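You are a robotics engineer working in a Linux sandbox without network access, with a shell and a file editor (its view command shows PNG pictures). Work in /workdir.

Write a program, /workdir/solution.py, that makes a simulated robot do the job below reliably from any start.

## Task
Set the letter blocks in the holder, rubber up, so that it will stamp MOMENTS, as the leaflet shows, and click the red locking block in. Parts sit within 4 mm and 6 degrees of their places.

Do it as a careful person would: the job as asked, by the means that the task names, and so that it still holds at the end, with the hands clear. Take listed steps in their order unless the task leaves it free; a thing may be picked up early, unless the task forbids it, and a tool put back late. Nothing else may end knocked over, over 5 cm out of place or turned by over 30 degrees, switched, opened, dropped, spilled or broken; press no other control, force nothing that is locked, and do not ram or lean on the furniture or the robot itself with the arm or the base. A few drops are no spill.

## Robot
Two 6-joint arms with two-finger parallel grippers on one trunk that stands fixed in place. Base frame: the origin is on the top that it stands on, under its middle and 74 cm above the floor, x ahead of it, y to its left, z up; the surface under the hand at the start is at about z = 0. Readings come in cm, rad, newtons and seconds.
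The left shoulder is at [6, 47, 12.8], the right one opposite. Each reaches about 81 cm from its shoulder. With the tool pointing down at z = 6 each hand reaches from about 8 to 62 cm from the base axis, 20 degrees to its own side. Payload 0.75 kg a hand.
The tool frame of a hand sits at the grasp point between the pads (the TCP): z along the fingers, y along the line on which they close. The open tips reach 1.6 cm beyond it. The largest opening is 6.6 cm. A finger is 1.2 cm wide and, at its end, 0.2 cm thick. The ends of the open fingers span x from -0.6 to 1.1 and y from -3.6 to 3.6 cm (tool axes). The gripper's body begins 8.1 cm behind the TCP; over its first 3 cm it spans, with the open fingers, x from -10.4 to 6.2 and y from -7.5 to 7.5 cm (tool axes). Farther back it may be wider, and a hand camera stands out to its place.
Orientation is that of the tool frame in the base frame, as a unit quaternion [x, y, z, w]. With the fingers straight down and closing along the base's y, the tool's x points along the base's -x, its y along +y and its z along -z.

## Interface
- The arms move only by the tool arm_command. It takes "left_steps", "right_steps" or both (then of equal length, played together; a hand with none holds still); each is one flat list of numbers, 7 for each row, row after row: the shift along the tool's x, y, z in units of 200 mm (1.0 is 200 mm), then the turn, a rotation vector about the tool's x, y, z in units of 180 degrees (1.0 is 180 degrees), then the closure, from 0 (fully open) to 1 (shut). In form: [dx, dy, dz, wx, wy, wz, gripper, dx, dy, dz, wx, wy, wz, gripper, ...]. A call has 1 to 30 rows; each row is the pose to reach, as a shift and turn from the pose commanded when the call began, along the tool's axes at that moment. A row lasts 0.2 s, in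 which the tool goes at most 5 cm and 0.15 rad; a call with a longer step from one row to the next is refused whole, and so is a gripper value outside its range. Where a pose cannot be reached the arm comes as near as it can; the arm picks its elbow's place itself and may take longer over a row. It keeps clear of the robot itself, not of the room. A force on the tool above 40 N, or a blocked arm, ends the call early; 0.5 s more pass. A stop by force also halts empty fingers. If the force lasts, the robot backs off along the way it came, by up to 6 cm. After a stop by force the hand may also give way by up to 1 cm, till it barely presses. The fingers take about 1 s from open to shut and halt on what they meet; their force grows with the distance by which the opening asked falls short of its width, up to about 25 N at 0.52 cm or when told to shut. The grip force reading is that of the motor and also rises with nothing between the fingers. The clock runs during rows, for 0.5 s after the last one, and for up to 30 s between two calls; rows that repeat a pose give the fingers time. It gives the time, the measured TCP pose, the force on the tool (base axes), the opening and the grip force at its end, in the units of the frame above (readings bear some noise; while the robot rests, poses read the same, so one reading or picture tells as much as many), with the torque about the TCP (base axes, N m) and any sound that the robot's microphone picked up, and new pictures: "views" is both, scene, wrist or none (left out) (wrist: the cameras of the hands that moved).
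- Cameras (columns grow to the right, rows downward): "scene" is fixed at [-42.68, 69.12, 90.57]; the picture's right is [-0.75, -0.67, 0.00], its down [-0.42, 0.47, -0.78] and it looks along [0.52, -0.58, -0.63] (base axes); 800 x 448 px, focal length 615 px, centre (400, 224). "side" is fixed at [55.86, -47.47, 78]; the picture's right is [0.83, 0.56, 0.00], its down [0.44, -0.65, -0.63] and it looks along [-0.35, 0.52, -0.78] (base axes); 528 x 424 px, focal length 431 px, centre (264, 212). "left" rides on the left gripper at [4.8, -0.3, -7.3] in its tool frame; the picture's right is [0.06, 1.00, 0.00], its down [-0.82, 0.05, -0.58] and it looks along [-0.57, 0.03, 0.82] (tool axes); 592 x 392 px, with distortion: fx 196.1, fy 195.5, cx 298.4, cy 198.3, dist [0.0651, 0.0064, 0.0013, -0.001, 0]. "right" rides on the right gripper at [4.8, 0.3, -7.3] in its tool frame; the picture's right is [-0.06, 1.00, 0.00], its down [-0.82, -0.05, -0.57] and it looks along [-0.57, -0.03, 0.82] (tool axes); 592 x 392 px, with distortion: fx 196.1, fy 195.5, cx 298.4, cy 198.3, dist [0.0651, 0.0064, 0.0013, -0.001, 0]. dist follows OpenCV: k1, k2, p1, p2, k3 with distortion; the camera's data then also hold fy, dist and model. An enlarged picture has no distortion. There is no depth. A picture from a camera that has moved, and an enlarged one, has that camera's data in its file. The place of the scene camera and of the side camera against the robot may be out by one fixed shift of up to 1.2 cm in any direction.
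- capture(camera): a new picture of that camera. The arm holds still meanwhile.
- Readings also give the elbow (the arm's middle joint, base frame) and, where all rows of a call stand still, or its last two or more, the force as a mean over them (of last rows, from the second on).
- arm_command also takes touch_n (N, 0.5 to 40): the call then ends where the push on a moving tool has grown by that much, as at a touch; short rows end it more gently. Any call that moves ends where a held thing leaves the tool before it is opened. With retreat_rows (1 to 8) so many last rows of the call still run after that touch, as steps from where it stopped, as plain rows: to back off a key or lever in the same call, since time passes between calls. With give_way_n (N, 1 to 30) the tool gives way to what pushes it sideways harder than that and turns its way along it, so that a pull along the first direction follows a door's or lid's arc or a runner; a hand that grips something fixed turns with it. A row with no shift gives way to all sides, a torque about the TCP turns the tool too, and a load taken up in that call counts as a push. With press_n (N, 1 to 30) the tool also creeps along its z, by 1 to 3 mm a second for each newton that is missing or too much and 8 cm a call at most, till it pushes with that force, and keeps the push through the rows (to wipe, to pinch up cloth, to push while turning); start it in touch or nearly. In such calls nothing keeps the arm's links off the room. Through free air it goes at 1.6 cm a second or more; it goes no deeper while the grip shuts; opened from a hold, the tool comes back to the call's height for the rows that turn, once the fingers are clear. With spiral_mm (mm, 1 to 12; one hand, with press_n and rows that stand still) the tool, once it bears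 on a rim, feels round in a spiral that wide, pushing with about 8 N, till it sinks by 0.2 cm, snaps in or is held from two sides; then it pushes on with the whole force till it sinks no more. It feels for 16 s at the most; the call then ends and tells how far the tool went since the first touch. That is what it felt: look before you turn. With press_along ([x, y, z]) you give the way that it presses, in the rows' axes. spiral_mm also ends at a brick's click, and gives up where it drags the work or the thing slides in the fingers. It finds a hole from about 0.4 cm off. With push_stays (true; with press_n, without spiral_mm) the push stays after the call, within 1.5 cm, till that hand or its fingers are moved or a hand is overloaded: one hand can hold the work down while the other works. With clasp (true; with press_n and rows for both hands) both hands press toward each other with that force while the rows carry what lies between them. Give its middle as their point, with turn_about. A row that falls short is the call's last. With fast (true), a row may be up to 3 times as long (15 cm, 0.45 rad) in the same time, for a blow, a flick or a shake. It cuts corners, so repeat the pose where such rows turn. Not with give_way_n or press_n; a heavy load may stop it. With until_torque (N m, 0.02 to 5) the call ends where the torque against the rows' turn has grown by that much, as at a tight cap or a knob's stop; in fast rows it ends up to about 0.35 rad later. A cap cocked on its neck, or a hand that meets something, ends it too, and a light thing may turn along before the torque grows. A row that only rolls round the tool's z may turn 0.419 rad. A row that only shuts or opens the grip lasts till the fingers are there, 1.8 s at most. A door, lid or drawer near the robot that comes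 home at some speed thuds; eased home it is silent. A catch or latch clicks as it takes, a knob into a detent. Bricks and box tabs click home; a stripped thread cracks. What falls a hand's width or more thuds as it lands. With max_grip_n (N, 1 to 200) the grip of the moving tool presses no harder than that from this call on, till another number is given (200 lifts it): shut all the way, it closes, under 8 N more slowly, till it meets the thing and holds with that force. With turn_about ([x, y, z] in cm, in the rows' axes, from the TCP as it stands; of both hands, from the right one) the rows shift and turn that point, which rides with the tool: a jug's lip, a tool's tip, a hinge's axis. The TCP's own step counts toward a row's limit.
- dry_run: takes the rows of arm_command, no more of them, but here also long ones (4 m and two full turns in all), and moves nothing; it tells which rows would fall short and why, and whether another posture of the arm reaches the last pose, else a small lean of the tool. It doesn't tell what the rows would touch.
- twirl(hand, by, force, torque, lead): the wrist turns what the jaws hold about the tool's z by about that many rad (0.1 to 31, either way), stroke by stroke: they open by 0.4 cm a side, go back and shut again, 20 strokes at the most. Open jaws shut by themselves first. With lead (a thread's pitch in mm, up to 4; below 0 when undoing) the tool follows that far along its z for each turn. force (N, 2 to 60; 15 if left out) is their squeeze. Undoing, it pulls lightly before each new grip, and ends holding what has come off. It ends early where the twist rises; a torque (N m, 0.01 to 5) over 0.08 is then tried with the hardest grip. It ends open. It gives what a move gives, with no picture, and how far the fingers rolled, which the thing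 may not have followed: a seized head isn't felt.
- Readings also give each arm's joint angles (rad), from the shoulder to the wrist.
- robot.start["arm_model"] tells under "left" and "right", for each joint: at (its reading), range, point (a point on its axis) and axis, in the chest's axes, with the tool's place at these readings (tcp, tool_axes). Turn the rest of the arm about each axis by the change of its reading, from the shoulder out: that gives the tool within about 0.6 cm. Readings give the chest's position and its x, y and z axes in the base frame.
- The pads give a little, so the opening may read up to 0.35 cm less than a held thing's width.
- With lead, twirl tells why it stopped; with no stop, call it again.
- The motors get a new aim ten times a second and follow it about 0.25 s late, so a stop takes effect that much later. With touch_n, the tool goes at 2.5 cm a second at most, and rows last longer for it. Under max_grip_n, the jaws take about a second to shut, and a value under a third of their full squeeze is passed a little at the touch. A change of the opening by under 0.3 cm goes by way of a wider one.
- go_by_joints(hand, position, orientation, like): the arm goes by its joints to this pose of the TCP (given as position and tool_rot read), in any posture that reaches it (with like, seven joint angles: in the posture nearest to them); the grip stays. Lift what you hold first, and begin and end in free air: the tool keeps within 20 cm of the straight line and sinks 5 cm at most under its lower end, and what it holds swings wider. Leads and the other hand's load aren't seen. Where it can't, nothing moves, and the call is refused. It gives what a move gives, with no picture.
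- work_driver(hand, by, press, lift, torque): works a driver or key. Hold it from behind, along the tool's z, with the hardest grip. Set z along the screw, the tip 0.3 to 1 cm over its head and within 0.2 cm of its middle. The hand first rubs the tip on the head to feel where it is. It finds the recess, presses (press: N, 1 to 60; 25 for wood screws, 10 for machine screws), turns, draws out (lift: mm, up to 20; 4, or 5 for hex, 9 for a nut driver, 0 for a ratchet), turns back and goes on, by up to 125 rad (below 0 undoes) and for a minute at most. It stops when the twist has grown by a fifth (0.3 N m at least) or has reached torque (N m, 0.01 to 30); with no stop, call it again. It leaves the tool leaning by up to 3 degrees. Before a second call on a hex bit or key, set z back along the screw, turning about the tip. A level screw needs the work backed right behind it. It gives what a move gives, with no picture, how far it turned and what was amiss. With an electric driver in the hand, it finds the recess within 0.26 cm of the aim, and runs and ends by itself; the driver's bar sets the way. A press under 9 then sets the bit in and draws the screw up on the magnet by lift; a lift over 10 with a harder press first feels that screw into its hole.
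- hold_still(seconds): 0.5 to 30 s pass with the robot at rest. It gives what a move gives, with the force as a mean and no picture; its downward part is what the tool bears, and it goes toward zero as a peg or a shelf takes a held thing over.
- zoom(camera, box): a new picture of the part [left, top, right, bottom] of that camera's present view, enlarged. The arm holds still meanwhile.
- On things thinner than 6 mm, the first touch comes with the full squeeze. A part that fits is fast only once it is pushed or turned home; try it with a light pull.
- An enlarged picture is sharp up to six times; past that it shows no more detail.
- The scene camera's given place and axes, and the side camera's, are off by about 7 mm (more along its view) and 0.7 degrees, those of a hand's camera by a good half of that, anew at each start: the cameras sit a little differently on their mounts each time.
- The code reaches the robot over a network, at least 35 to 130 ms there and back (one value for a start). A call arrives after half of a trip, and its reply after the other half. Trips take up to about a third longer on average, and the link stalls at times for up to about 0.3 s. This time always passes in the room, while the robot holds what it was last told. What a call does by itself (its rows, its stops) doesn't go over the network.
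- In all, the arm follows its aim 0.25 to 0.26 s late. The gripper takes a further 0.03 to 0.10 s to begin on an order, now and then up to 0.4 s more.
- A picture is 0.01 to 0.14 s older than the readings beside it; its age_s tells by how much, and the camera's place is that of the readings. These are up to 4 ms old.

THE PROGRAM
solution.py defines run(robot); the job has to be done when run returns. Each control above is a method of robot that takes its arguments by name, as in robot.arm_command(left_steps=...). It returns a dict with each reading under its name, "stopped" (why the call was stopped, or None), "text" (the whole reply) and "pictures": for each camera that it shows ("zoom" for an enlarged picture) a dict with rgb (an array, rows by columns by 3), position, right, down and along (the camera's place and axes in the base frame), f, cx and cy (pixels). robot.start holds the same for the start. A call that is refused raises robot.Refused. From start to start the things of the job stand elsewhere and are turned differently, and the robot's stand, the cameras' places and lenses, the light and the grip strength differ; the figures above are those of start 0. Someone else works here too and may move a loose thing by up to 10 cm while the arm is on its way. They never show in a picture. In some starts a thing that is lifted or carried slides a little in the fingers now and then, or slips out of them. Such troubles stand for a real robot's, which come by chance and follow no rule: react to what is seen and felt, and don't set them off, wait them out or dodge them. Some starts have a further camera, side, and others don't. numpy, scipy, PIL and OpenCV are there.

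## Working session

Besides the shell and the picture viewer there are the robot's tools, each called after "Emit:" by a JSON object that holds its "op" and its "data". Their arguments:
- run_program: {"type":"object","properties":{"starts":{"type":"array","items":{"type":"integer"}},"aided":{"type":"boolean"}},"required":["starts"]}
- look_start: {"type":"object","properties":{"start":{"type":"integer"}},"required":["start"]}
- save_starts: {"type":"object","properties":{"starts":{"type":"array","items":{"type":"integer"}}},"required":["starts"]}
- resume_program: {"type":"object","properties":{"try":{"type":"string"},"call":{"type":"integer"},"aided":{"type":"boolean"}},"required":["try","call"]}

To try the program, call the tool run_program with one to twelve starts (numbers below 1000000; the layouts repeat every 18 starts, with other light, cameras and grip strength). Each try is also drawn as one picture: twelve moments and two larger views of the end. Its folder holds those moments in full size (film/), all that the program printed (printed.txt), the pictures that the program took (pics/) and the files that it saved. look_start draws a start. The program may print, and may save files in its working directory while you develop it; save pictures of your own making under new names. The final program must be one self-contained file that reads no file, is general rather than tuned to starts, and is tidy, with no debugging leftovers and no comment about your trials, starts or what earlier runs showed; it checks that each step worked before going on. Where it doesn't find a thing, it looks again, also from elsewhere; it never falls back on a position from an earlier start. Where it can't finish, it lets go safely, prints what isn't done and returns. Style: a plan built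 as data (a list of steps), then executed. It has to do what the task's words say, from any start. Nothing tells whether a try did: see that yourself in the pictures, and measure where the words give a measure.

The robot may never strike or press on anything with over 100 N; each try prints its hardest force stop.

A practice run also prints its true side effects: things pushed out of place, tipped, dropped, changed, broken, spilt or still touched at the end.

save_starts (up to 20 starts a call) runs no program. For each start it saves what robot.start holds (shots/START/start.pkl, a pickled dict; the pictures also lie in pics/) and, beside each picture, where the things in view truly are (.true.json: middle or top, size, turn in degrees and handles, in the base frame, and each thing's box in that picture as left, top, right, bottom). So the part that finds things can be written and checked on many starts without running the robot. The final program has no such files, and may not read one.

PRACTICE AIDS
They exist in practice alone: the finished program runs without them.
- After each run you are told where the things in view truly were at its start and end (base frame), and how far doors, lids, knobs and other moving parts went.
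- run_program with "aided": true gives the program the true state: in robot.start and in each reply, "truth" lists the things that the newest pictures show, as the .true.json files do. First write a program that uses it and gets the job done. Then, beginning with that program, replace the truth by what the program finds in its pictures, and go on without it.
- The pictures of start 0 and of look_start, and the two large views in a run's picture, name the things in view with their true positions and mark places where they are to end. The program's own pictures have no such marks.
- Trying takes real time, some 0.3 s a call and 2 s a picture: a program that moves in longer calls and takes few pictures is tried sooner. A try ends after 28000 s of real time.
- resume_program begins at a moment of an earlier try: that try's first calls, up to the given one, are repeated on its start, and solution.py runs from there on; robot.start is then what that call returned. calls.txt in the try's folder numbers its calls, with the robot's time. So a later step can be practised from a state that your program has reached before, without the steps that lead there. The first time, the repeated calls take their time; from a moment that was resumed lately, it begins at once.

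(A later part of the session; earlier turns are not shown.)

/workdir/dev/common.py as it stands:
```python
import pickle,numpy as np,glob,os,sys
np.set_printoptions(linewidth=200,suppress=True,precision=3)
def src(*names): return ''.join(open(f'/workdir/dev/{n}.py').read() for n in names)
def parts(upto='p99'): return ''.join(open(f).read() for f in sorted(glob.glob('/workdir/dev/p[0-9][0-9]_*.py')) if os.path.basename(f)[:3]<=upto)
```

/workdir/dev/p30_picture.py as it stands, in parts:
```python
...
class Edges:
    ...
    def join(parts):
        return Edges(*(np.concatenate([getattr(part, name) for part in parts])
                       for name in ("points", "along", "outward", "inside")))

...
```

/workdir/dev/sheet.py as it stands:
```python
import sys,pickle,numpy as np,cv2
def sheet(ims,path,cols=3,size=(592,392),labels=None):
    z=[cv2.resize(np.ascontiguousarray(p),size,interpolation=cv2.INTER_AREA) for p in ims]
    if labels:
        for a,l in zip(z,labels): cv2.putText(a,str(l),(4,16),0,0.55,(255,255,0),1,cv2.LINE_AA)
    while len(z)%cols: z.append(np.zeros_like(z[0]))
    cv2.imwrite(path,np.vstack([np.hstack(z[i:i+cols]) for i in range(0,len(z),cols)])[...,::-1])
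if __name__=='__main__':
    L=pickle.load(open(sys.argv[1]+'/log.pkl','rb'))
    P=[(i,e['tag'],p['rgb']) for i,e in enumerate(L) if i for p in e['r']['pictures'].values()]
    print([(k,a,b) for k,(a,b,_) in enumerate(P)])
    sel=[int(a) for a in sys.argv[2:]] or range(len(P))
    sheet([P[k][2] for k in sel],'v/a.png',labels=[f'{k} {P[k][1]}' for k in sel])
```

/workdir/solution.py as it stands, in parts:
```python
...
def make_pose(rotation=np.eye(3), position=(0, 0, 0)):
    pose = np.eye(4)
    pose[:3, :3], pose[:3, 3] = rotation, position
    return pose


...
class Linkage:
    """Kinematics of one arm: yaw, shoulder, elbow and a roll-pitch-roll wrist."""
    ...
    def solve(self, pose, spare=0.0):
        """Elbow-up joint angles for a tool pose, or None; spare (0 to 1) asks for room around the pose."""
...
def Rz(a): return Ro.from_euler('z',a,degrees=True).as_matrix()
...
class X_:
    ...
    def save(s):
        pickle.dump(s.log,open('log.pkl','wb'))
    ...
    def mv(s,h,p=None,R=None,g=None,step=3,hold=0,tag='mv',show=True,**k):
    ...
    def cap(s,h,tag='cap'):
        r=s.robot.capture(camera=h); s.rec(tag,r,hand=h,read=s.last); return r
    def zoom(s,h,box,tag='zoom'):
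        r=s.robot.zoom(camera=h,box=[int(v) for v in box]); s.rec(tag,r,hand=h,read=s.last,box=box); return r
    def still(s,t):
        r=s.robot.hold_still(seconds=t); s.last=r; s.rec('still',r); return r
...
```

```bash
cd /workdir; for f in dev/t_geom.py dev/t_err.py dev/t_lag.py dev/e5.py dev/e4.py dev/e3.py; do echo "=== $f"; cat $f; done; ls runs/*; cat shots/0/pics/000_scene.true.json | head -80
```

```text
=== dev/t_geom.py
from common import *
exec(parts('p49'))
from sheet import sheet
from scipy.optimize import least_squares
def fingerscreen(pic,gap=6.6):
    # rough mask in camera plane coords
    def f(eye,pts):
        l=(pts-eye)@pic.pose[:3,:3]; x=l[...,0]/l[...,2]; y=l[...,1]/l[...,2]
        return (y>-0.30+0.25*(np.abs(x)-0.25)*(np.abs(x)<0.8))&(np.abs(x)>0.22+0.3*(y+0.15))
    return f
def world_model(dims):
    L,W,top,Li,Wi,floor=dims
    def m(eye,scale):
        E=[]
        for (a,b,z,s) in ((L/2,W/2,top,1),(Li/2,Wi/2,top,-1)):
            for k in(-1,1):
                vis=(eye[1]*k-b)*s>0
                E.append(Edges.line((-a+.3,k*b,z),(a-.3,k*b,z),(0,k*s,0),'any' if vis or s<0 else 'holder',0.4))
                vis=(eye[0]*k-a)*s>0
                E.append(Edges.line((k*a,-b+.3,z),(k*a,b-.3,z),(k*s,0,0),'any',0.3))
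        return Edges.join(E)
    return m
def board_model(eye,scale):
    E=[]
    for k in(-1,1):
        E.append(Edges.line((-31,4.5+k*13.5,.6),(31,4.5+k*13.5,.6),(0,k,0),'board',1))
        E.append(Edges.line((k*32,4.5-13,.6),(k*32,4.5+13,.6),(k,0,0),'board',1))
    return Edges.join(E)
DIMS=[22.8,5.5,2.9,20.4,3.1,1.8]
def draw(pic,model,pose,im,col):
    e=model(apply(invert(pose),pic.eye),pic.scale(pose[:3,3])); P=apply(pose,e.points)
    for u in pic.project(P[pic.sees(P)]): cv2.circle(im,tuple(np.round(u*16).astype(int)),14,col,-1,cv2.LINE_AA,4)
if __name__=='__main__':
    ims=[];lab=[];out=[]
    for run,hp in (('006_start3',(25.5,-6)),('006_start10',(30.5,-6))):
        L=pickle.load(open(f'/workdir/runs/{run}/log.pkl','rb'))
        H=make_pose(turn(-90*DEG*Z),(*hp,0))
        for i,e in enumerate(L):
            if e['tag'] not in('survey','holder','board'): continue
            for c,p in e['r']['pictures'].items():
                pic=Picture(p); pic.screens=[fingerscreen(pic)]
                both=bench_edges
                tool=pic.eye+pic.pose[:3,2]*9
                A=np.eye(6); r=H[:3,3]-tool; A[:3,3:]=-np.cross(np.eye(3),-r).T*-1
                A[:3,3:]=np.array([np.cross(ax,r) for ax in np.eye(3)]).T
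                if c!='zoom': f=fit_edges(pic,both,H,A@np.diag([.6,.6,.6,.05,.05,.05])**2@A.T)
                else: f=fit_edges(pic,both,f.pose,A@np.diag([.1,.1,.1,.01,.01,.01])**2@A.T)
                true=H@invert(f.pose)@pic.pose; d=difference(true,pic.pose)
                0 and print(run,i,e['hand'],c,round(f.support,2),f.count,d[:3].round(2),np.degrees(d[3:]).round(1))
                im=p['rgb'].copy(); draw(pic,both,f.pose,im,(255,255,0)); ims.append(im); lab.append(i)
                out.append(dict(run=run,i=i,hand=e['hand'],cam=c,p=p,true=true,H=H,read=e['read'],support=f.support))
    pickle.dump(out,open('/workdir/dev/geom.pkl','wb'))
    sheet(ims[:20],'/workdir/v/a.png',cols=4,size=(444,294),labels=lab)
=== dev/t_err.py
from common import *
exec(parts('p49'))
from scipy.optimize import least_squares
O=pickle.load(open('geom.pkl','rb'))
for run in ('006_start3','006_start10'):
    st=pickle.load(open(f'/workdir/runs/{run}/log.pkl','rb'))[0]['r']
    for h in('right','left'):
        k=Linkage(st['arm_model'][h],np.array(st['chest position']))
        mount=invert(make_pose(Rotation.from_quat(st[h+'_tool_rot']).as_matrix(),st[h+'_position']))@Picture(st['pictures'][h]).pose
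        S=[o for o in O if o['run']==run and o['hand']==h and o['cam']!='zoom' and o['support']>0.45]
        Q=[k.solve(Picture(o['p']).pose@invert(mount)) for o in S]
        def res(v,mode,show=False):
            r=[]
            for o,q in zip(S,Q):
                el,wr,T=k.chain(q); dq=v[:6].copy()
                if mode>=1:
                    rad=np.hypot(*(wr-k.shoulder)[:2]); re=np.hypot(*(wr-el)[:2])
                    dq[1]+=v[12]*(rad-45)/45; dq[2]+=v[13]*(re-28)/28
                    g=np.cross(T[:3,2],-Z); fa=unit(wr-el); ax5=unit(np.cross(fa,T[:3,2]))
                    dq[3]+=v[14]*(g@fa)*k.sign; dq[4]+=v[15]*(g@ax5)
                C=k.forward(q+dq)@nudged(mount,v[6:12])
                d=difference(o['true'],C)
                if show: print('    ',o['i'],round(o['support'],2),d[:3].round(2),np.degrees(d[3:]).round(1))
                r+=list(d/np.array([.1,.1,.1,.004,.004,.004]))
            return np.r_[r,v[:6]/.05,v[6:9]/.4,v[9:12]/.008,v[12:]/.05]
        for mode in (0,1):
            f=least_squares(res,np.zeros(16),args=(mode,),loss='soft_l1')
            print(run,h,mode,round(f.cost,1),'dq',np.degrees(f.x[:6]).round(1),'mount',f.x[6:9].round(2),np.degrees(f.x[9:12]).round(1),np.degrees(f.x[12:]).round(1))
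        res(f.x,1,True)
=== dev/t_lag.py
from common import *
exec(src('p00_head','p10_geom','p20_kin'))
import cv2
canvas=np.full((900,1500,3),255,np.uint8)
for ri,run in enumerate(['006_start3','006_start10']):
    L=pickle.load(open(f'/workdir/runs/{run}/log.pkl','rb')); st=L[0]['r']
    for h in ('right','left'):
        k=Linkage(st['arm_model'][h],np.array(st['chest position']))
        prev=None; rows=[]
        for e in L:
            r=e['r']
            if 'time_s' not in r or e.get('hand')!=h or e['tag']!='mv': continue
            q=np.delete(r[h+'_joint angles'],2); c=k.solve(make_pose(e['cmd'][h][1],e['cmd'][h][0]))
            if c is None: continue
            if prev is not None: rows.append(np.r_[q-prev,q-c,q])
            prev=q
        A=np.array(rows); print(run,h,len(A))
        for j in range(6):
            up=A[A[:,j]>0.05,6+j]*1000; dn=A[A[:,j]<-0.05,6+j]*1000
            print(' ',j,'up',np.round(up).astype(int),'dn',np.round(dn).astype(int))
=== dev/e5.py
def run(robot):
    x=X_(robot); st=robot.start
    K={h:Linkage(st['arm_model'][h],np.array(st['chest position'])) for h in('left','right')}
    h='left'; k=K[h]
    def show(tag):
        p,R=x.pose(h); c=make_pose(x.cmd[h][1],x.cmd[h][0])
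        q=np.delete(x.last[h+'_joint angles'],2)
        print(f"{tag:10s}",x.last['time_s'],np.round(p-c[:3,3],2),np.round(np.degrees(turn_vector(R@c[:3,:3].T)),1),np.round((q-k.solve(c))*1000).astype(int))
    def gbj(p,R):
        q=k.solve(make_pose(R,p))
        x.last=robot.go_by_joints(hand=h,position=[float(v) for v in p],orientation=[float(v) for v in Rotation.from_matrix(R).as_quat()],like=[float(v) for v in np.insert(q,2,0)])
        x.cmd[h]=(np.array(p,float),R); show('gbj')
    x.mv('right',[25,-42,25],D,show=False)
    G=Rz(-90)@D
    gbj([28,25,20],G)
    for i in range(3): x.still(5); show('still')
    for p in ([28,0,16],[28,0,8],[28,0,12],[28,0,7]):
        x.mv(h,p,hold=3,show=False); show('mv')
        for i in range(2): x.still(5); show('still')
    for dp in ([3,0,0],[-3,0,0],[0,3,0],[0,-3,0]):
        x.mv(h,x.cmd[h][0]+dp,hold=3,show=False); show(str(dp))
    for a in (20,-20):
        x.mv(h,R=Rz(a)@x.cmd[h][1],hold=3,show=False); show('yaw')
    for i in range(10):
        x.mv(h,[25.3+i*.37,30.1,15.7],Rz(13.3*i)@Rx(7.7)@G,show=False,step=5); x.mv(h,[28,10,12],G,show=False,step=5)
    x.mv(h,[28,0,12],show=False); x.mv(h,[28,0,7],hold=3,show=False); show('back')
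    x.mv(h,[28,0,12],hold=3,show=False); show('up')
    gbj([28,0,12],G)
    for i in range(2): x.still(5); show('still')
    x.mv(h,[28,0,7],hold=3,show=False); show('down')
    x.mv(h,[28,0,12],hold=3,show=False); show('up')
    x.mv(h,[28,0,7],hold=3,show=False); show('down')
    gbj([28,0,12],G)
    x.mv(h,[28,0,7],hold=3,show=False); show('down')
    x.mv(h,[28,0,12],hold=3,show=False); show('up')
=== dev/e4.py
def run(robot):
    x=X_(robot); st=robot.start
    K={h:Linkage(st['arm_model'][h],np.array(st['chest position'])) for h in('left','right')}
    x.mv('left',[25,42,25],D); x.mv('right',[25,-42,25],D)
    r=x.cap('scene'); 
    H=[t for t in r['truth'] if 'holder' in t['name']][0]; hx,hy,_=H['centre']
    def go(h,p,R,tag,zoom=None):
        P=make_pose(R,p); q=K[h].solve(P,0.3)
        if q is None: print('unreachable',h,p); return False
        P0=make_pose(x.cmd[h][1],x.cmd[h][0]); q0=K[h].solve(P0)
        n=int(np.abs(q-q0).max()/1.2)+1
        for i in range(1,n+1):
            Q=K[h].forward(q0+(q-q0)*i/n)
            x.mv(h,P0[:3,3]+(P[:3,3]-P0[:3,3])*i/n,Q[:3,:3],hold=3*(i==n),show=False,step=4)
        x.cap(h,tag)
        if zoom: x.zoom(h,zoom,tag)
        return True
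    for h,s in (('right',-1),('left',1)):
        G=Rz(-90*s)@D
        # fingers against the table
        go(h,[25,s*42,12],G,'fing')
        for g in (0,0.55,0.9):
            x.mv(h,g=g,hold=6); x.zoom(h,[198,110,398,243],'fing')
        x.mv(h,g=0,hold=4)
        go(h,[hx,hy+s*22,24],G,'survey')
        go(h,[hx,hy+s*4,24],G,'survey')
        go(h,[hx,hy-s*2,12],G,'holder',[148,0,448,200])
        go(h,[hx,hy+s*9,8],G,'holder',[148,20,448,220])
        go(h,[hx+3,hy+s*4,12],D,'holder',[98,0,498,265])
        go(h,[hx+1,hy+s*8,9],Ry(-20)@D,'holder',[148,20,448,220])
        go(h,[hx+2,hy+s*6,9],Rz(80*s)@D,'holder',[148,20,448,220])
        go(h,[hx+2,hy+s*16,10],Rx(25*s)@G,'holder')
        go(h,[hx+2,hy+s*16,10],Rx(-25*s)@G,'holder')
        go(h,[hx+2,hy+s*14,12],Rz(-170*s)@D,'holder')
        go(h,[hx+8,hy+s*24,10],Rz(-120*s)@D,'board')
        go(h,[hx,hy+s*24,10],Rz(20*s)@D,'board')
        go(h,[hx,hy+s*6,10],G,'holder')
        # settling
        T=x.cmd[h][0].copy(); R=G
        for dT in ([0,0,-3],[0.2,0,0],[-0.15,0.2,0.3]):
            T=T+dT; x.mv(h,T,R,hold=2,step=1,tag='step')
            for i in range(3):
                p,Q=x.pose(h); e=T-p; w=turn_vector(R@Q.T)
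                rows=(list(R.T@e/20)+list(R.T@w/np.pi)+[0])*4+[0]*7
                r=robot.arm_command(**{h+'_steps':[float(v) for v in rows]}); x.last=r
                p,Q=x.pose(h); print('  settle',r['time_s'],np.round(p-T,2),np.round(np.degrees(turn_vector(Q@R.T)),2))
        x.mv(h,T+[0,0,4],R)
        q=K[h].solve(make_pose(R,T+[0,0,4]))
        for k in range(2):
            r=robot.go_by_joints(hand=h,position=[float(v) for v in T+[0,0,4]],orientation=[float(v) for v in Rotation.from_matrix(R).as_quat()],like=[float(v) for v in np.insert(q,2,0)]); x.last=r
            print('gbj',r['time_s'],r['stopped'],np.round(x.pose(h)[0]-T-[0,0,4],2),[l for l in r['text'].split('\n') if not l.startswith(('time_s','left_','right_','chest'))])
        x.still(8); print(np.round(x.pose(h)[0]-T-[0,0,4],2))
        go(h,[25,s*42,25],G,'park')
    x.save()
=== dev/e3.py
def run(robot):
    x=X(robot)
    def tr(r,n):
        return [(t['centre'],t['yaw'],t['tilt']) for t in r.get('truth',[]) if t['name'].startswith(n)]
    x.mv('left',[30,40,25],D)
    h='right'
    G=Rz(90)@D   # camera on the -y side
    Rg=Rz(-14+0)@G
    x.mv(h,[35.2,-8,12],Rg,hold=3)
    x.mv(h,[35.2,-8,3.6],Rg,hold=3,step=1); x.cap(h)
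    r=x.mv(h,g=1,hold=7)
    r=x.mv(h,[35.2,-8,9],Rg,hold=3,step=1.5)
    r=x.mv(h,[25.5,-5,9],G,hold=3); r=x.cap(h)
    for dx,dyaw in [(0,0),(0.1,0),(0.2,0),(0.3,0),(0.4,0),(-0.1,0),(-0.2,0),(-0.3,0),(-0.4,0),(0,2),(0,4),(0,-3),(0,-5),(0,-7)]:
        R=Rz(dyaw)@G
        x.mv(h,[25.5+dx,-5,8.5],R,show=False)
        x.mv(h,[25.5+dx,-5,6.7],R,step=0.5,show=False)
        r=x.still(6); a=tr(r,'yellow'); pa=r['right_position']
        r=x.mv(h,[25.5+dx,-5,3.0],R,step=0.2,touch_n=5,show=False); b=tr(r,'yellow')
        print(dx,dyaw,pa,a,'->',r['right_position'],b,r['right_wrist_force'],bool(r['stopped']))
        q=x.cmd[h][0]; x.cmd[h]=(np.array([25.5+dx,-5,q[2]]),R)
        x.mv(h,[25.5+dx,-5,8.5],R,show=False,step=1)
    x.mv(h,[35.2,-8,9],G);x.mv(h,[35.2,-8,3.0],G,step=0.3,touch_n=4); x.mv(h,g=0,hold=5); x.mv(h,[35.2,-8,12],G); x.mv(h,[30,-30,20],G)
    # red block with the left hand
    h='left'; G=Rz(-90)@D
    x.mv(h,[40,0,15],G); 
    Rt=Rx(-12)@Ry(0)@G
    Rt=Rx(-14)@G
    x.mv(h,[45.2,-2.4,8],Rt,g=0.3,hold=3); x.cap(h)
    r=x.mv(h,[45.2,-2.4,2.8],Rt,hold=3,step=1); x.cap(h); print(tr(r,'red'))
    r=x.mv(h,g=1,hold=7); print(tr(r,'red'))
    r=x.mv(h,[44,-1,9],Rt,hold=3,step=1); print(tr(r,'red'))
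    r=x.mv(h,[25.5,8,8],Rt,hold=3); r=x.still(5); print(tr(r,'red')); r=x.cap(h)
    for i in range(3):
        c,yaw,tilt=tr(r,'red')[0]
        e=np.array([25.5,7.9,4.6])-c
        x.mv(h,x.cmd[h][0]+e,Rz(((90-yaw)+90)%180-90)@x.cmd[h][1],step=0.5); r=x.still(6); print(tr(r,'red'))
    x.zoom(h,[150,30,450,229],'over')
    r=x.mv(h,x.cmd[h][0]-[0,0,3.5],step=0.2,touch_n=5); print(tr(r,'red'))
    x.zoom(h,[150,30,450,229],'over')
    for f in (5,10,15,20,25):
        r=x.mv(h,hold=10,press_n=f); print(f,tr(r,'red'))
    x.zoom(h,[150,30,450,229],'over')
    x.zoom('scene',[320,220,430,305],'touch')
    r=x.mv(h,x.cmd[h][0]+[0,0,2.5],step=0.2,touch_n=8); print(tr(r,'red'),tr(r,'letter stamp'))
    x.save()
runs/002_start0:
calls.txt
film
film.png
pics
printed.txt
solution.py

runs/003_start0:
calls.txt
film
film.png
log.pkl
pics
printed.txt
solution.py

runs/004_start0:
calls.txt
film
film.png
log.pkl
pics
printed.txt
solution.py

runs/005_start0:
calls.txt
film
film.png
pics
printed.txt
solution.py

runs/006_start0:
calls.txt
film
film.png
pics
printed.txt
solution.py

runs/006_start10:
calls.txt
film
film.png
log.pkl
pics
printed.txt
solution.py

runs/006_start13:
calls.txt
film
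film.png
pics
printed.txt
solution.py

runs/006_start3:
calls.txt
film
film.png
log.pkl
pics
printed.txt
solution.py

runs/007_start10:
calls.txt
film
film.png
pics
printed.txt
solution.py
{"time_s": 0.0, "things": [{"name": "pink letter block", "centre": [41.2, -10.0, 2.0], "size": [3.1, 3.0, 2.8], "yaw": 141.0, "tilt": 0, "foot_top_z": [0.6, 3.5], "box": [348, 204, 362, 222]}, {"name": "yellow letter block", "centre": [35.2, -8.0, 2.0], "size": [2.7, 3.0, 2.8], "yaw": 76.0, "tilt": 0, "foot_top_z": [0.6, 3.5], "box": [359, 218, 376, 237]}, {"name": "pink letter block", "centre": [23.0, 25.3, 2.0], "size": [3.1, 3.0, 2.8], "yaw": -119.0, "tilt": 0, "foot_top_z": [0.6, 3.5], "box": [280, 326, 301, 350]}, {"name": "green letter block", "centre": [35.7, -31.1, 2.0], "size": [2.2, 3.0, 2.8], "yaw": 131.0, "tilt": 0, "foot_top_z": [0.6, 3.5], "box": [424, 178, 437, 191]}, {"name": "blue letter block", "centre": [12.1, -8.0, 1.4], "size": [2.5, 3.0, 2.8], "yaw": -3.0, "tilt": 0, "foot_top_z": [0.0, 2.9], "box": [437, 266, 456, 287]}, {"name": "orange letter block", "centre": [38.2, -18.8, 2.0], "size": [2.4, 3.0, 2.8], "yaw": -98.0, "tilt": 0, "foot_top_z": [0.6, 3.5], "box": [382, 193, 397, 211]}, {"name": "white letter block", "centre": [31.3, 6.9, 2.0], "size": [2.0, 3.0, 2.8], "yaw": 62.0, "tilt": 0, "foot_top_z": [0.6, 3.5], "box": [325, 258, 338, 278]}, {"name": "red locking block", "centre": [45.3, -2.4, 1.3], "size": [2.0, 3.0, 2.5], "yaw": 89.0, "tilt": 0, "foot_top_z": [0.0, 2.5], "box": [312, 215, 327, 231]}, {"name": "grey letter block", "centre": [30.0, -21.0, 2.0], "size": [2.4, 3.0, 2.8], "yaw": -78.0, "tilt": 0, "foot_top_z": [0.6, 3.5], "box": [414, 203, 430, 221]}, {"name": "letter stamp holder", "centre": [25.5, -1.0, 1.8], "size": [22.8, 5.5, 2.3], "yaw":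 -90.0, "tilt": 0, "foot_top_z": [0.6, 2.9], "box": [329, 229, 422, 299]}, {"name": "blue project board", "centre": [30.0, -1.0, 0.7], "size": [64.0, 27.0, 1.4], "yaw": -90.0, "tilt": 0, "foot_top_z": [0.0, 1.4], "box": [202, 175, 497, 382]}, {"name": "purple letter block", "centre": [36.0, 2.5, 2.0], "size": [2.8, 3.0, 2.8], "yaw": -95.0, "tilt": 0, "foot_top_z": [0.6, 3.5], "box": [322, 238, 341, 259]}, {"name": "title stamp leaflet", "centre": [58.6, 3.5, 13.3], "size": [42.0, 19.3, 26.5], "yaw": -91.0, "tilt": 0, "foot_top_z": [0.0, 26.5], "box": [144, 77, 355, 272]}]}
```

View /workdir/start0/pics/000_scene.png

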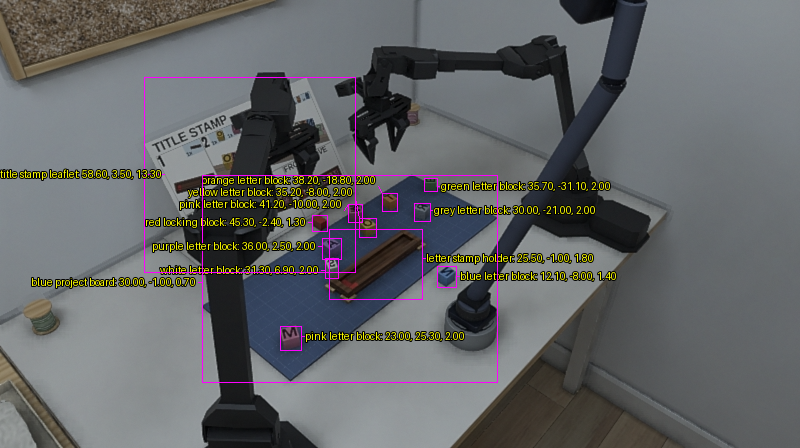

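View /workdir/start0/pics/000_right.png

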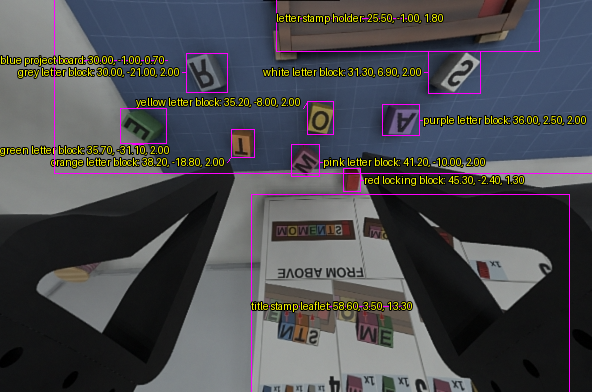

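```bash
cd /workdir; cat > dev/t_list.py <<'E'
import json,glob
for n in range(18):
    T={}
    for f in glob.glob(f'/workdir/shots/{n}/pics/*.true.json'):
        for t in json.load(open(f))['things']: T[(t['name'],tuple(t['centre']))]=t
    print(n,' '.join(f"{t['name'].split()[0][:3]}({t['centre'][0]},{t['centre'][1]},{t['centre'][2]};{t['yaw']:.0f},{t['tilt']})" for k,t in sorted(T.items()) if 'block' in t['name'] or 'stamp' in t['name']))
E
python dev/t_list.py; cat runs/005_start0/printed.txt | tail -30
```

```text
0 blu(12.1,-8.0,1.4;-3,0) gre(35.7,-31.1,2.0;131,0) gre(30.0,-21.0,2.0;-78,0) let(25.5,-1.0,1.8;-90,0) ora(38.2,-18.8,2.0;-98,0) pin(23.0,25.3,2.0;-119,0) pin(41.2,-10.0,2.0;141,0) pur(36.0,2.5,2.0;-95,0) red(45.3,-2.4,1.3;89,0) tit(58.6,3.5,13.3;-91,0) whi(31.3,6.9,2.0;62,0) yel(35.2,-8.0,2.0;76,0)
1 blu(13.0,30.6,2.0;-77,0) gre(24.7,-10.6,2.0;168,0) gre(20.0,-21.0,2.0;-78,0) let(15.5,-1.0,1.8;-90,0) ora(21.9,-39.5,1.4;-160,0) pin(5.6,-24.3,1.8;178,18) pin(22.0,24.1,2.0;-177,0) pur(26.0,2.5,2.0;-95,0) red(35.7,12.5,1.0;166,90) tit(48.0,-1.0,13.3;-90,0) whi(12.8,-34.9,1.6;43,17) yel(5.7,16.6,1.8;88,23)
2 blu(25.1,18.3,2.0;39,0) gre(33.4,-15.7,2.0;-93,0) gre(30.0,-21.0,2.0;-78,0) let(25.5,-1.0,1.8;-90,0) ora(44.3,9.0,1.8;75,18) pin(29.9,23.8,2.0;-60,0) pin(33.1,-34.8,1.7;167,13) pur(36.0,2.5,2.0;-95,0) red(14.0,-1.0,1.3;-12,0) tit(58.0,-1.0,13.3;-90,0) whi(19.7,-13.1,2.0;14,0) yel(35.5,25.2,2.0;-73,0)
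3 blu(15.1,6.2,1.7;-91,15) gre(42.7,-21.0,2.0;61,0) gre(30.0,-26.0,2.0;-78,0) let(25.5,-6.0,1.8;-90,0) ora(27.9,9.9,2.0;-106,0) pin(18.2,-6.3,2.0;-47,0) pin(28.9,27.6,1.7;-44,11) pur(36.0,-2.5,2.0;-95,0) red(41.2,-1.6,1.9;116,0) tit(58.2,-5.2,13.3;-89,0) whi(41.7,11.9,2.0;167,0) yel(10.7,27.8,1.4;-21,0)
4 blu(45.8,19.8,2.0;-80,0) gre(47.6,-22.0,2.0;-52,0) gre(35.0,-26.0,2.0;-78,0) let(30.5,-6.0,1.8;-90,0) ora(46.1,14.6,2.0;64,0) pin(20.6,21.1,1.8;-12,16) pin(46.2,-11.6,2.0;106,0) pur(41.0,-2.5,2.0;-95,0) red(35.7,28.2,1.0;-67,90) tit(63.4,-7.4,13.3;-91,0) whi(15.9,-0.5,1.4;23,0) yel(48.1,1.2,2.0;162,0)
5 blu(8.7,-0.7,2.0;76,0) gre(4.9,-9.5,1.7;-163,20) gre(20.0,-21.0,2.0;-78,0) let(15.5,-1.0,1.8;-90,0) ora(29.7,20.5,2.0;-78,0) pin(6.6,7.5,2.0;-95,0) pin(12.5,29.6,2.0;-34,0) pur(26.0,2.5,2.0;-95,0) red(23.8,-6.5,1.9;-158,0) tit(47.8,-0.8,13.3;-88,0) whi(23.4,-29.8,2.0;-86,0) yel(8.8,-14.0,2.0;-81,0)
6 blu(2.8,-19.9,1.4;-151,0) gre(31.1,-20.1,2.0;-48,0) gre(20.0,-26.0,2.0;-78,0) ora(29.0,-28.2,2.0;176,0) pin(6.8,-6.7,2.0;-8,0) pin(34.6,11.7,1.8;45,13) pur(26.0,-2.5,2.0;-95,0) red(29.9,-8.8,1.9;-18,0) tit(48.2,-4.5,13.3;-90,0) whi(19.2,-20.4,2.0;164,0) yel(5.7,7.0,1.9;138,16)
7 blu(24.6,25.5,2.0;-26,0) gre(42.9,1.6,2.0;-71,0) gre(30.0,-21.0,2.0;-78,0) let(25.5,-1.0,1.8;-90,0) ora(44.2,-4.9,1.9;-105,20) pin(9.8,20.1,1.4;70,0) pin(14.5,-17.4,1.6;-111,10) pur(36.0,2.5,2.0;-95,0) red(20.4,34.1,1.0;-109,90) tit(57.6,-0.7,13.3;-89,0) whi(30.3,-34.1,1.8;-45,16) yel(44.5,-16.0,1.8;96,20)
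8 blu(24.0,15.5,2.0;-173,0) gre(9.6,-27.3,1.4;-150,0) gre(30.0,-21.0,2.0;-78,0) let(25.5,-1.0,1.8;-90,0) ora(35.2,25.1,2.0;-71,0) pin(14.6,9.6,1.7;66,14) pin(32.7,-34.9,1.7;-38,10) pur(36.0,2.5,2.0;-95,0) red(39.5,8.7,1.9;-70,0) tit(58.2,-8.0,13.3;-90,0) whi(41.3,-8.0,2.0;99,0) yel(31.3,1.7,2.0;-82,0)
9 blu(16.2,37.5,1.4;140,0) gre(39.7,-13.4,1.8;136,15) gre(25.0,-21.0,2.0;-78,0) let(20.5,-1.0,1.8;-90,0) ora(36.0,-23.4,2.0;164,0) pin(24.6,-36.7,1.4;-96,0) pin(26.8,9.1,2.0;59,0) pur(31.0,2.5,2.0;-95,0) red(17.7,20.2,1.9;-49,0) tit(53.1,-4.8,13.3;-89,0) whi(28.6,17.7,2.0;113,0) yel(14.5,29.4,2.0;8,0)
10 blu(22.9,4.1,2.0;-89,0) gre(46.1,-24.8,2.0;-94,0) gre(35.0,-26.0,2.0;-78,0) let(30.5,-6.0,1.8;-90,0) ora(45.5,-7.2,2.0;26,0) pin(20.2,-5.9,1.8;6,17) pin(28.1,24.0,2.0;12,0) pur(41.0,-2.5,2.0;-95,0) red(47.7,4.3,1.9;93,0) tit(62.9,-4.3,13.3;-88,0) whi(30.5,14.2,2.0;-170,0) yel(36.6,6.0,2.0;-146,0)
11 blu(43.2,-4.6,2.0;63,0) gre(7.6,-16.9,1.4;84,0) gre(30.0,-26.0,2.0;-78,0) let(25.5,-6.0,1.8;-90,0) ora(25.7,9.6,2.0;29,0) pin(18.0,3.5,2.0;157,0) pin(40.1,-16.6,2.0;51,0) pur(36.0,-2.5,2.0;-95,0) red(18.3,17.7,1.9;147,0) tit(58.0,-6.0,13.3;-90,0) whi(15.4,-6.4,1.8;122,15) yel(26.5,-21.5,2.0;-174,0)
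12 blu(26.9,23.7,2.0;-149,0) gre(7.8,-7.6,1.4;-71,0) gre(25.0,-26.0,2.0;-78,0) let(20.5,-6.0,1.8;-90,0) ora(28.6,-7.6,2.0;132,0) pin(25.4,-35.6,2.0;64,0) pin(35.2,4.0,2.0;-175,0) pur(31.0,-2.5,2.0;-95,0) red(41.4,-22.3,1.0;-43,90) tit(53.4,-7.7,13.3;-90,0) whi(33.1,-13.7,2.0;129,0) yel(11.8,14.6,2.0;-135,0)
13 blu(42.5,16.5,2.0;124,0) gre(43.2,-20.3,2.0;86,0) gre(30.0,-21.0,2.0;-78,0) let(25.5,-1.0,1.8;-90,0) ora(22.0,-35.5,1.2;65,90) pin(24.2,37.6,1.4;-148,0) pin(29.5,13.4,2.0;83,0) pur(36.0,2.5,2.0;-95,0) red(42.5,-8.5,1.9;41,0) tit(58.0,-1.0,13.3;-90,0) whi(32.3,-40.6,1.4;-30,0) yel(34.8,-21.3,2.0;107,0)
14 blu(20.7,9.0,1.8;132,17) gre(48.0,-4.6,2.0;-49,0) gre(35.0,-26.0,2.0;-78,0) let(30.5,-6.0,1.8;-90,0) ora(20.0,-14.7,1.7;-113,14) pin(29.4,-23.5,2.0;-125,0) pin(40.0,21.6,2.0;78,0) pur(41.0,-2.5,2.0;-95,0) red(45.4,11.3,1.9;37,0) tit(63.2,-1.8,13.3;-89,0) whi(38.5,13.8,2.0;170,0) yel(48.4,-16.9,2.0;145,0)
15 blu(17.3,14.9,2.0;-34,0) gre(3.4,-7.7,1.4;-4,0) gre(20.0,-21.0,2.0;-78,0) let(15.5,-1.0,1.8;-90,0) ora(15.3,-27.6,2.0;-174,0) pin(31.5,4.7,2.0;-117,0) pin(35.3,-4.5,1.7;62,15) pur(26.0,2.5,2.0;-95,0) red(3.5,12.2,1.0;-151,90) tit(48.3,-0.2,13.3;-91,0) whi(7.5,-14.3,2.0;-26,0) yel(34.3,-19.1,1.8;84,24)
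16 blu(25.2,19.2,2.0;162,0) gre(26.4,-30.2,2.0;5,0) gre(20.0,-26.0,2.0;-78,0) ora(25.9,-22.9,2.0;-124,0) pin(23.0,-44.7,1.4;76,0) pin(29.2,4.5,2.0;57,0) red(10.3,22.3,1.9;-110,0) whi(1.4,-32.2,1.4;122,0) yel(31.6,-13.5,2.0;139,0)
17 blu(18.2,-11.1,2.0;105,0) gre(41.1,-25.5,2.0;166,0) gre(30.0,-21.0,2.0;-78,0) let(25.5,-1.0,1.8;-90,0) ora(42.7,1.8,2.0;-130,0) pin(15.8,25.5,1.9;5,26) pin(34.4,-28.3,2.0;-173,0) pur(36.0,2.5,2.0;-95,0) red(15.3,-1.1,1.6;49,15) tit(57.8,-0.9,13.3;-90,0) whi(37.4,17.9,2.0;95,0) yel(18.8,19.9,2.0;-119,0)
mv right t 204.8 cmd [35.74 -7.72  4.2 ] err [-0.18 -0.19  0.01] rot [-0.73  0.41  0.16] F [0.4, 0.5, 0.1] gap 6.61 0.0 stop None
mv right t 206.1 cmd [35.2 -8.  12. ] err [-0.09 -0.4  -1.16] rot [-1.54  1.22  0.16] F [0.5, -0.3, -2.3] gap 6.61 0.0 stop None
mv right t 208.4 cmd [ 30 -30  20] err [0.22 0.21 0.17] rot [-0.08  0.41  0.65] F [3.0, 3.0, 0.1] gap 6.61 0.1 stop None
mv left t 212.1 cmd [40  0 15] err [-0.58  2.01  0.82] rot [-0.24  0.24  4.94] F [-1.1, 1.6, -0.6] gap 6.6 0.1 stop None
    >> ['left hand out of reach, approached as far as the arm can: row 15 (row 15: the arm is stretched; short by 2.3 cm and 0.087 rad)']
mv left t 214.2 cmd [45.2 -2.4  8. ] err [-0.47  2.61 -0.2 ] rot [0.59 0.67 4.81] F [4.9, -4.4, 1.1] gap 4.6 0.0 stop None
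mv left t 216.8 cmd [45.2 -2.4  2.8] err [-0.34  2.52  0.89] rot [-0.07  0.19  4.88] F [2.1, -2.2, 1.2] gap 4.6 0.0 stop None
[([45.3, -2.4, 1.3], 89.0, 0)]
mv left t 219.9 cmd [45.2 -2.4  2.8] err [-0.41  2.58  0.74] rot [0.02 0.28 4.94] F [-1.3, 2.4, 0.8] gap 0.0 17.1 stop None
[([45.3, -2.4, 1.3], 89.0, 0)]
mv left t 222.6 cmd [44 -1  9] err [-0.41  2.37 -0.66] rot [0.67 0.75 4.81] F [5.0, -6.4, 0.1] gap 0.0 17.6 stop None
[([45.3, -2.4, 1.3], 89.0, 0)]
mv left t 225.3 cmd [25.5  8.   8. ] err [-1.23  0.94  0.19] rot [0.51 0.27 4.86] F [3.3, -4.1, -0.8] gap 0.0 17.4 stop None
[([45.3, -2.4, 1.3], 89.0, 0)]
Traceback (most recent call last):
  File "solution.py", line 79, in run
    x.mv(h,x.cmd[h][0]+e,Rz(((90-yaw)+90)%180-90)@x.cmd[h][1],step=0.5); r=x.still(6); print(tr(r,'red'))
    ~~~~^^^^^^^^^^^^^^^^^^^^^^^^^^^^^^^^^^^^^^^^^^^^^^^^^^^^^^^^^^^^^^^
  File "solution.py", line 28, in mv
    r=s.robot.arm_command(**{h+'_steps':s.rows(h,p,R,s.g[h],step,hold)},**k)
Refused: steps must be a list of 7 to 210 entries
```

```bash
cd /workdir; cat > dev/e6.py <<'E'
def run(robot):
    x=X_(robot); st=robot.start
    K={h:Linkage(st['arm_model'][h],np.array(st['chest position'])) for h in('left','right')}
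    def tr(r,n):
        return [(t['centre'],t['yaw'],t['tilt']) for t in r.get('truth',[]) if t['name'].startswith(n)]
    h='left'; k=K[h]
    def gbj(p,R):
        q=k.solve(make_pose(R,p))
        x.last=robot.go_by_joints(hand=h,position=[float(v) for v in p],orientation=[float(v) for v in Rotation.from_matrix(R).as_quat()],like=[float(v) for v in np.insert(q,2,0)])
        x.cmd[h]=(np.array(p,float),R)
    x.mv('right',[25,-42,25],D,show=False)
    R0=Rz(-49)@D
    gbj([17.7,20.2,12],R0); r=x.cap(h); print(tr(r,'red'))
    x.mv(h,[17.7,20.2,3.6],hold=3,step=1); x.cap(h)
    x.mv(h,g=1,hold=7)
    x.mv(h,[17.7,20.2,9],hold=3,step=1.5)
    G=Rz(-90)@D
    x.mv(h,[20.5,8,8],G,hold=3); r=x.still(5); r=x.cap(h); print(tr(r,'red'))
    for i in range(4):
        c,yaw,tilt=tr(r,'red')[0]
        e=np.array([20.5,7.9,4.7])-c
        x.mv(h,x.cmd[h][0]+e,Rz(((90-yaw)+90)%180-90)@x.cmd[h][1],step=0.5); r=x.still(6); r=x.cap(h); print(tr(r,'red'),tr(r,'letter stamp'))
    x.zoom(h,[150,30,450,229],'over')
    c0=x.cmd[h][0].copy(); R=x.cmd[h][1]
    r=x.mv(h,x.cmd[h][0]-[0,0,3.5],step=0.2,touch_n=5); r=x.zoom(h,[150,30,450,229],'over'); print(tr(r,'red'))
    x.cmd[h]=(np.array([c0[0],c0[1],x.cmd[h][0][2]]),R)
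    for f in (5,10,15,20,25):
        r=x.mv(h,hold=10,press_n=f); r=x.zoom(h,[150,30,450,229],'over'); print(f,tr(r,'red'))
    r=x.mv(h,x.cmd[h][0]+[0,0,2.5],step=0.2,touch_n=8);r=x.zoom(h,[150,30,450,229],'over'); print(tr(r,'red'),tr(r,'letter stamp'))
    x.save()
E
cd dev; python -c "
from common import *
open('../solution.py','w').write(src('p00_head','p10_geom','p20_kin','xl','e6'))"
```

```text
(no output)
```

Emit:
{"op": "run_program", "data": {"starts": [9], "aided": true}}

```text
start 9: the program ran to its end; ended at 71 s after 37 calls; force stops 0; side effects: set lock is still touched; picture: runs/008_start9/film.png
truly, at the start (base frame, cm): pink letter block middle [24.6, -36.7, 1.4], turned -96.0 degrees; yellow letter block middle [14.5, 29.4, 2.0], turned 8.0 degrees; pink letter block middle [26.8, 9.1, 2.0], turned 59.0 degrees; green letter block middle [39.7, -13.4, 1.8], turned 136.0 degrees; blue letter block middle [16.2, 37.5, 1.4], turned 140.0 degrees; orange letter block middle [36.0, -23.4, 2.0], turned 164.0 degrees; white letter block middle [28.6, 17.7, 2.0], turned 113.0 degrees; red locking block middle [17.7, 20.2, 1.9], turned -49.0 degrees; purple letter block middle [31.0, 2.5, 2.0], turned -95.0 degrees; letter stamp holder middle [20.5, -1.0, 1.8], turned -90.0 degrees; blue project board middle [25.0, -1.0, 0.7], turned -90.0 degrees; grey letter block middle [25.0, -21.0, 2.0], turned -78.0 degrees; title stamp leaflet middle [53.1, -4.8, 13.3], turned -89.0 degrees
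truly, at the end (base frame, cm): pink letter block middle [24.6, -36.7, 1.4], turned -96.0 degrees; yellow letter block middle [14.5, 29.4, 2.0], turned 8.0 degrees; pink letter block middle [26.8, 9.1, 2.0], turned 59.0 degrees; green letter block middle [39.7, -13.4, 1.8], turned 136.0 degrees; blue letter block middle [16.2, 37.5, 1.4], turned 140.0 degrees; orange letter block middle [36.0, -23.4, 2.0], turned 164.0 degrees; white letter block middle [28.6, 17.7, 2.0], turned 113.0 degrees; red locking block middle [20.6, 8.0, 3.2], turned -87.0 degrees; letter stamp holder middle [20.6, -1.0, 1.8], turned -90.0 degrees; blue project board middle [25.0, -1.0, 0.7], turned -90.0 degrees; purple letter block middle [31.0, 2.5, 2.0], turned -95.0 degrees; grey letter block middle [25.0, -21.0, 2.0], turned -78.0 degrees; title stamp leaflet middle [53.1, -4.8, 13.3], turned -89.0 degrees; pink twine spool middle [57.5, -55.0, 2.5], turned 90.0 degrees
 [-0.25  0.53 -0.88] rot [ 1.67  0.62 -0.18] F [0.1, -0.2, -2.5] gap 2.93 27.8 stop None
mv left t 14.9 cmd [20.5  8.   8. ] err [-0.01  0.47 -0.69] rot [0.89 0.41 0.32] F [-1.1, 2.9, -0.2] gap 2.93 28.4 stop None
[([20.0, 7.8, 5.8], -89.0, 4)]
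mv left t 21.7 cmd [21.   8.1  6.9] err [-0.1  -0.03 -0.25] rot [0.24 0.08 0.35] F [0.6, -1.3, 1.4] gap 2.93 27.4 stop None
[([20.5, 7.6, 4.9], -90.0, 4)] [([20.5, -1.0, 1.8], -90.0, 0)]
mv left t 29.2 cmd [21.   8.4  6.7] err [-0.17  0.02 -0.53] rot [ 0.81  0.15 -0.13] F [1.1, -2.2, 1.0] gap 2.93 28.6 stop None
[([20.4, 8.0, 4.5], -90.0, 4)] [([20.5, -1.0, 1.8], -90.0, 0)]
mv left t 36.6 cmd [21.1  8.3  6.9] err [-0.27  0.26 -0.84] rot [ 1.06  0.23 -0.13] F [-1.5, 1.8, -0.9] gap 2.92 28.4 stop None
[([20.4, 8.0, 4.6], -90.0, 4)] [([20.5, -1.0, 1.8], -90.0, 0)]
mv left t 44.0 cmd [21.2  8.2  7. ] err [-0.35  0.42 -0.87] rot [ 1.22  0.39 -0.13] F [-1.2, 2.5, -0.8] gap 2.92 27.5 stop None
[([20.5, 8.0, 4.7], -90.0, 4)] [([20.5, -1.0, 1.8], -90.0, 0)]
mv left t 53.2 cmd [21.2  8.2  3.5] err [-0.12  0.14  2.06] rot [ 0.49  0.16 -0.3 ] F [-0.1, 0.3, 0.2] gap 2.92 28.0 stop stopped in row 9 (left hand): the force on the tool changed by as much as was asked; the commanded pose now lies on the row's line, as far along as the tool got
    >> ["stopped in row 9 (left hand): the force on the tool changed by as much as was asked; the commanded pose now lies on the row's line, as far along as the tool got"]
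[([20.7, 7.8, 4.0], -90.0, 5)]
mv left t 56.1 cmd [21.2   8.2   5.56] err [-0.17  0.03 -0.91] rot [0.49 0.16 0.03] F [-1.8, 0.6, 6.1] gap 2.92 28.2 stop None
5 [([20.7, 7.7, 3.1], -90.0, 4)]
mv left t 58.9 cmd [21.2   8.2   5.56] err [-0.17 -0.07 -0.91] rot [0.24 0.08 0.03] F [-0.1, 0.5, 10.3] gap 2.92 28.3 stop None
10 [([20.7, 7.6, 3.1], -90.0, 4)]
mv left t 61.8 cmd [21.2   8.2   5.56] err [-0.21 -0.21 -0.93] rot [-0.32  0.   -0.13] F [-3.1, 1.3, 14.6] gap 2.92 27.8 stop None
15 [([20.7, 7.4, 3.1], -90.0, 4)]
mv left t 64.6 cmd [21.2   8.2   5.56] err [-0.23 -0.4  -0.97] rot [-0.81 -0.15 -0.3 ] F [-2.0, 2.1, 20.3] gap 2.95 28.4 stop None
20 [([20.7, 7.2, 3.0], -90.0, 3)]
mv left t 67.5 cmd [21.2   8.2   5.56] err [-0.27 -0.67 -1.11] rot [-1.62 -0.31 -0.46] F [-3.7, 4.9, 26.0] gap 2.95 28.0 stop None
25 [([20.7, 7.0, 3.0], -89.0, 3)]
mv left t 70.8 cmd [21.2   8.2   8.06] err [-0.21  0.29 -3.53] rot [ 0.98  0.48 -0.3 ] F [-1.2, 0.9, 0.1] gap 2.89 28.1 stop None
[([20.6, 8.0, 3.2], -87.0, 5)] [([20.6, -1.0, 1.8], -90.0, 0)]
```

```bash
cd /workdir; python dev/sheet.py runs/008_start9 8 9 10 12 14 15; cat runs/008_start9/calls.txt | cut -c1-150; ls v pics runs/002_start0/pics
```

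```text
[(0, 2, 'cap'), (1, 4, 'cap'), (2, 9, 'cap'), (3, 12, 'cap'), (4, 15, 'cap'), (5, 18, 'cap'), (6, 21, 'cap'), (7, 22, 'over'), (8, 24, 'over'), (9, 26, 'over'), (10, 28, 'over'), (11, 30, 'over'), (12, 32, 'over'), (13, 34, 'over'), (14, 36, 'over')]
1 3.0 s arm_command
2 4.6 s go_by_joints
3 4.7 s capture
4 7.7 s arm_command
5 7.7 s capture
6 10.5 s arm_command
7 12.5 s arm_command
8 14.9 s arm_command
9 20.5 s hold_still
10 20.5 s capture
11 21.7 s arm_command
12 28.3 s hold_still
13 28.4 s capture
14 29.2 s arm_command
15 35.8 s hold_still
16 35.8 s capture
17 36.6 s arm_command
18 43.2 s hold_still
19 43.2 s capture
20 44.0 s arm_command
21 50.6 s hold_still
22 50.7 s capture
23 50.8 s zoom
24 53.2 s arm_command
25 53.3 s zoom
26 56.1 s arm_command
27 56.1 s zoom
28 58.9 s arm_command
29 59.0 s zoom
30 61.8 s arm_command
31 61.9 s zoom
32 64.6 s arm_command
33 64.7 s zoom
34 67.5 s arm_command
35 67.6 s zoom
36 70.8 s arm_command
37 70.8 s zoom
pics:

runs/002_start0/pics:
000_left.json
000_left.png
000_right.json
000_right.png
000_scene.json
000_scene.png
000_side.json
000_side.png
002_right.json
002_right.png
002_scene.json
002_scene.png
003_zoom.json
003_zoom.png
004_zoom.json
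004_zoom.png
005_right.json
005_right.png
006_zoom.json
006_zoom.png
007_right.json
007_right.png
009_zoom.json
009_zoom.png
010_right.json
010_right.png
011_zoom.json
011_zoom.png
012_right.json
012_right.png
013_zoom.json
013_zoom.png

v:
a.png
scenes0.png
scenes1.png
scenes2.pngTraceback (most recent call last):
  File "/workdir/dev/sheet.py", line 13, in <module>
    sheet([P[k][2] for k in sel],'v/a.png',labels=[f'{k} {P[k][1]}' for k in sel])
           ~^^^
IndexError: list index out of range
```

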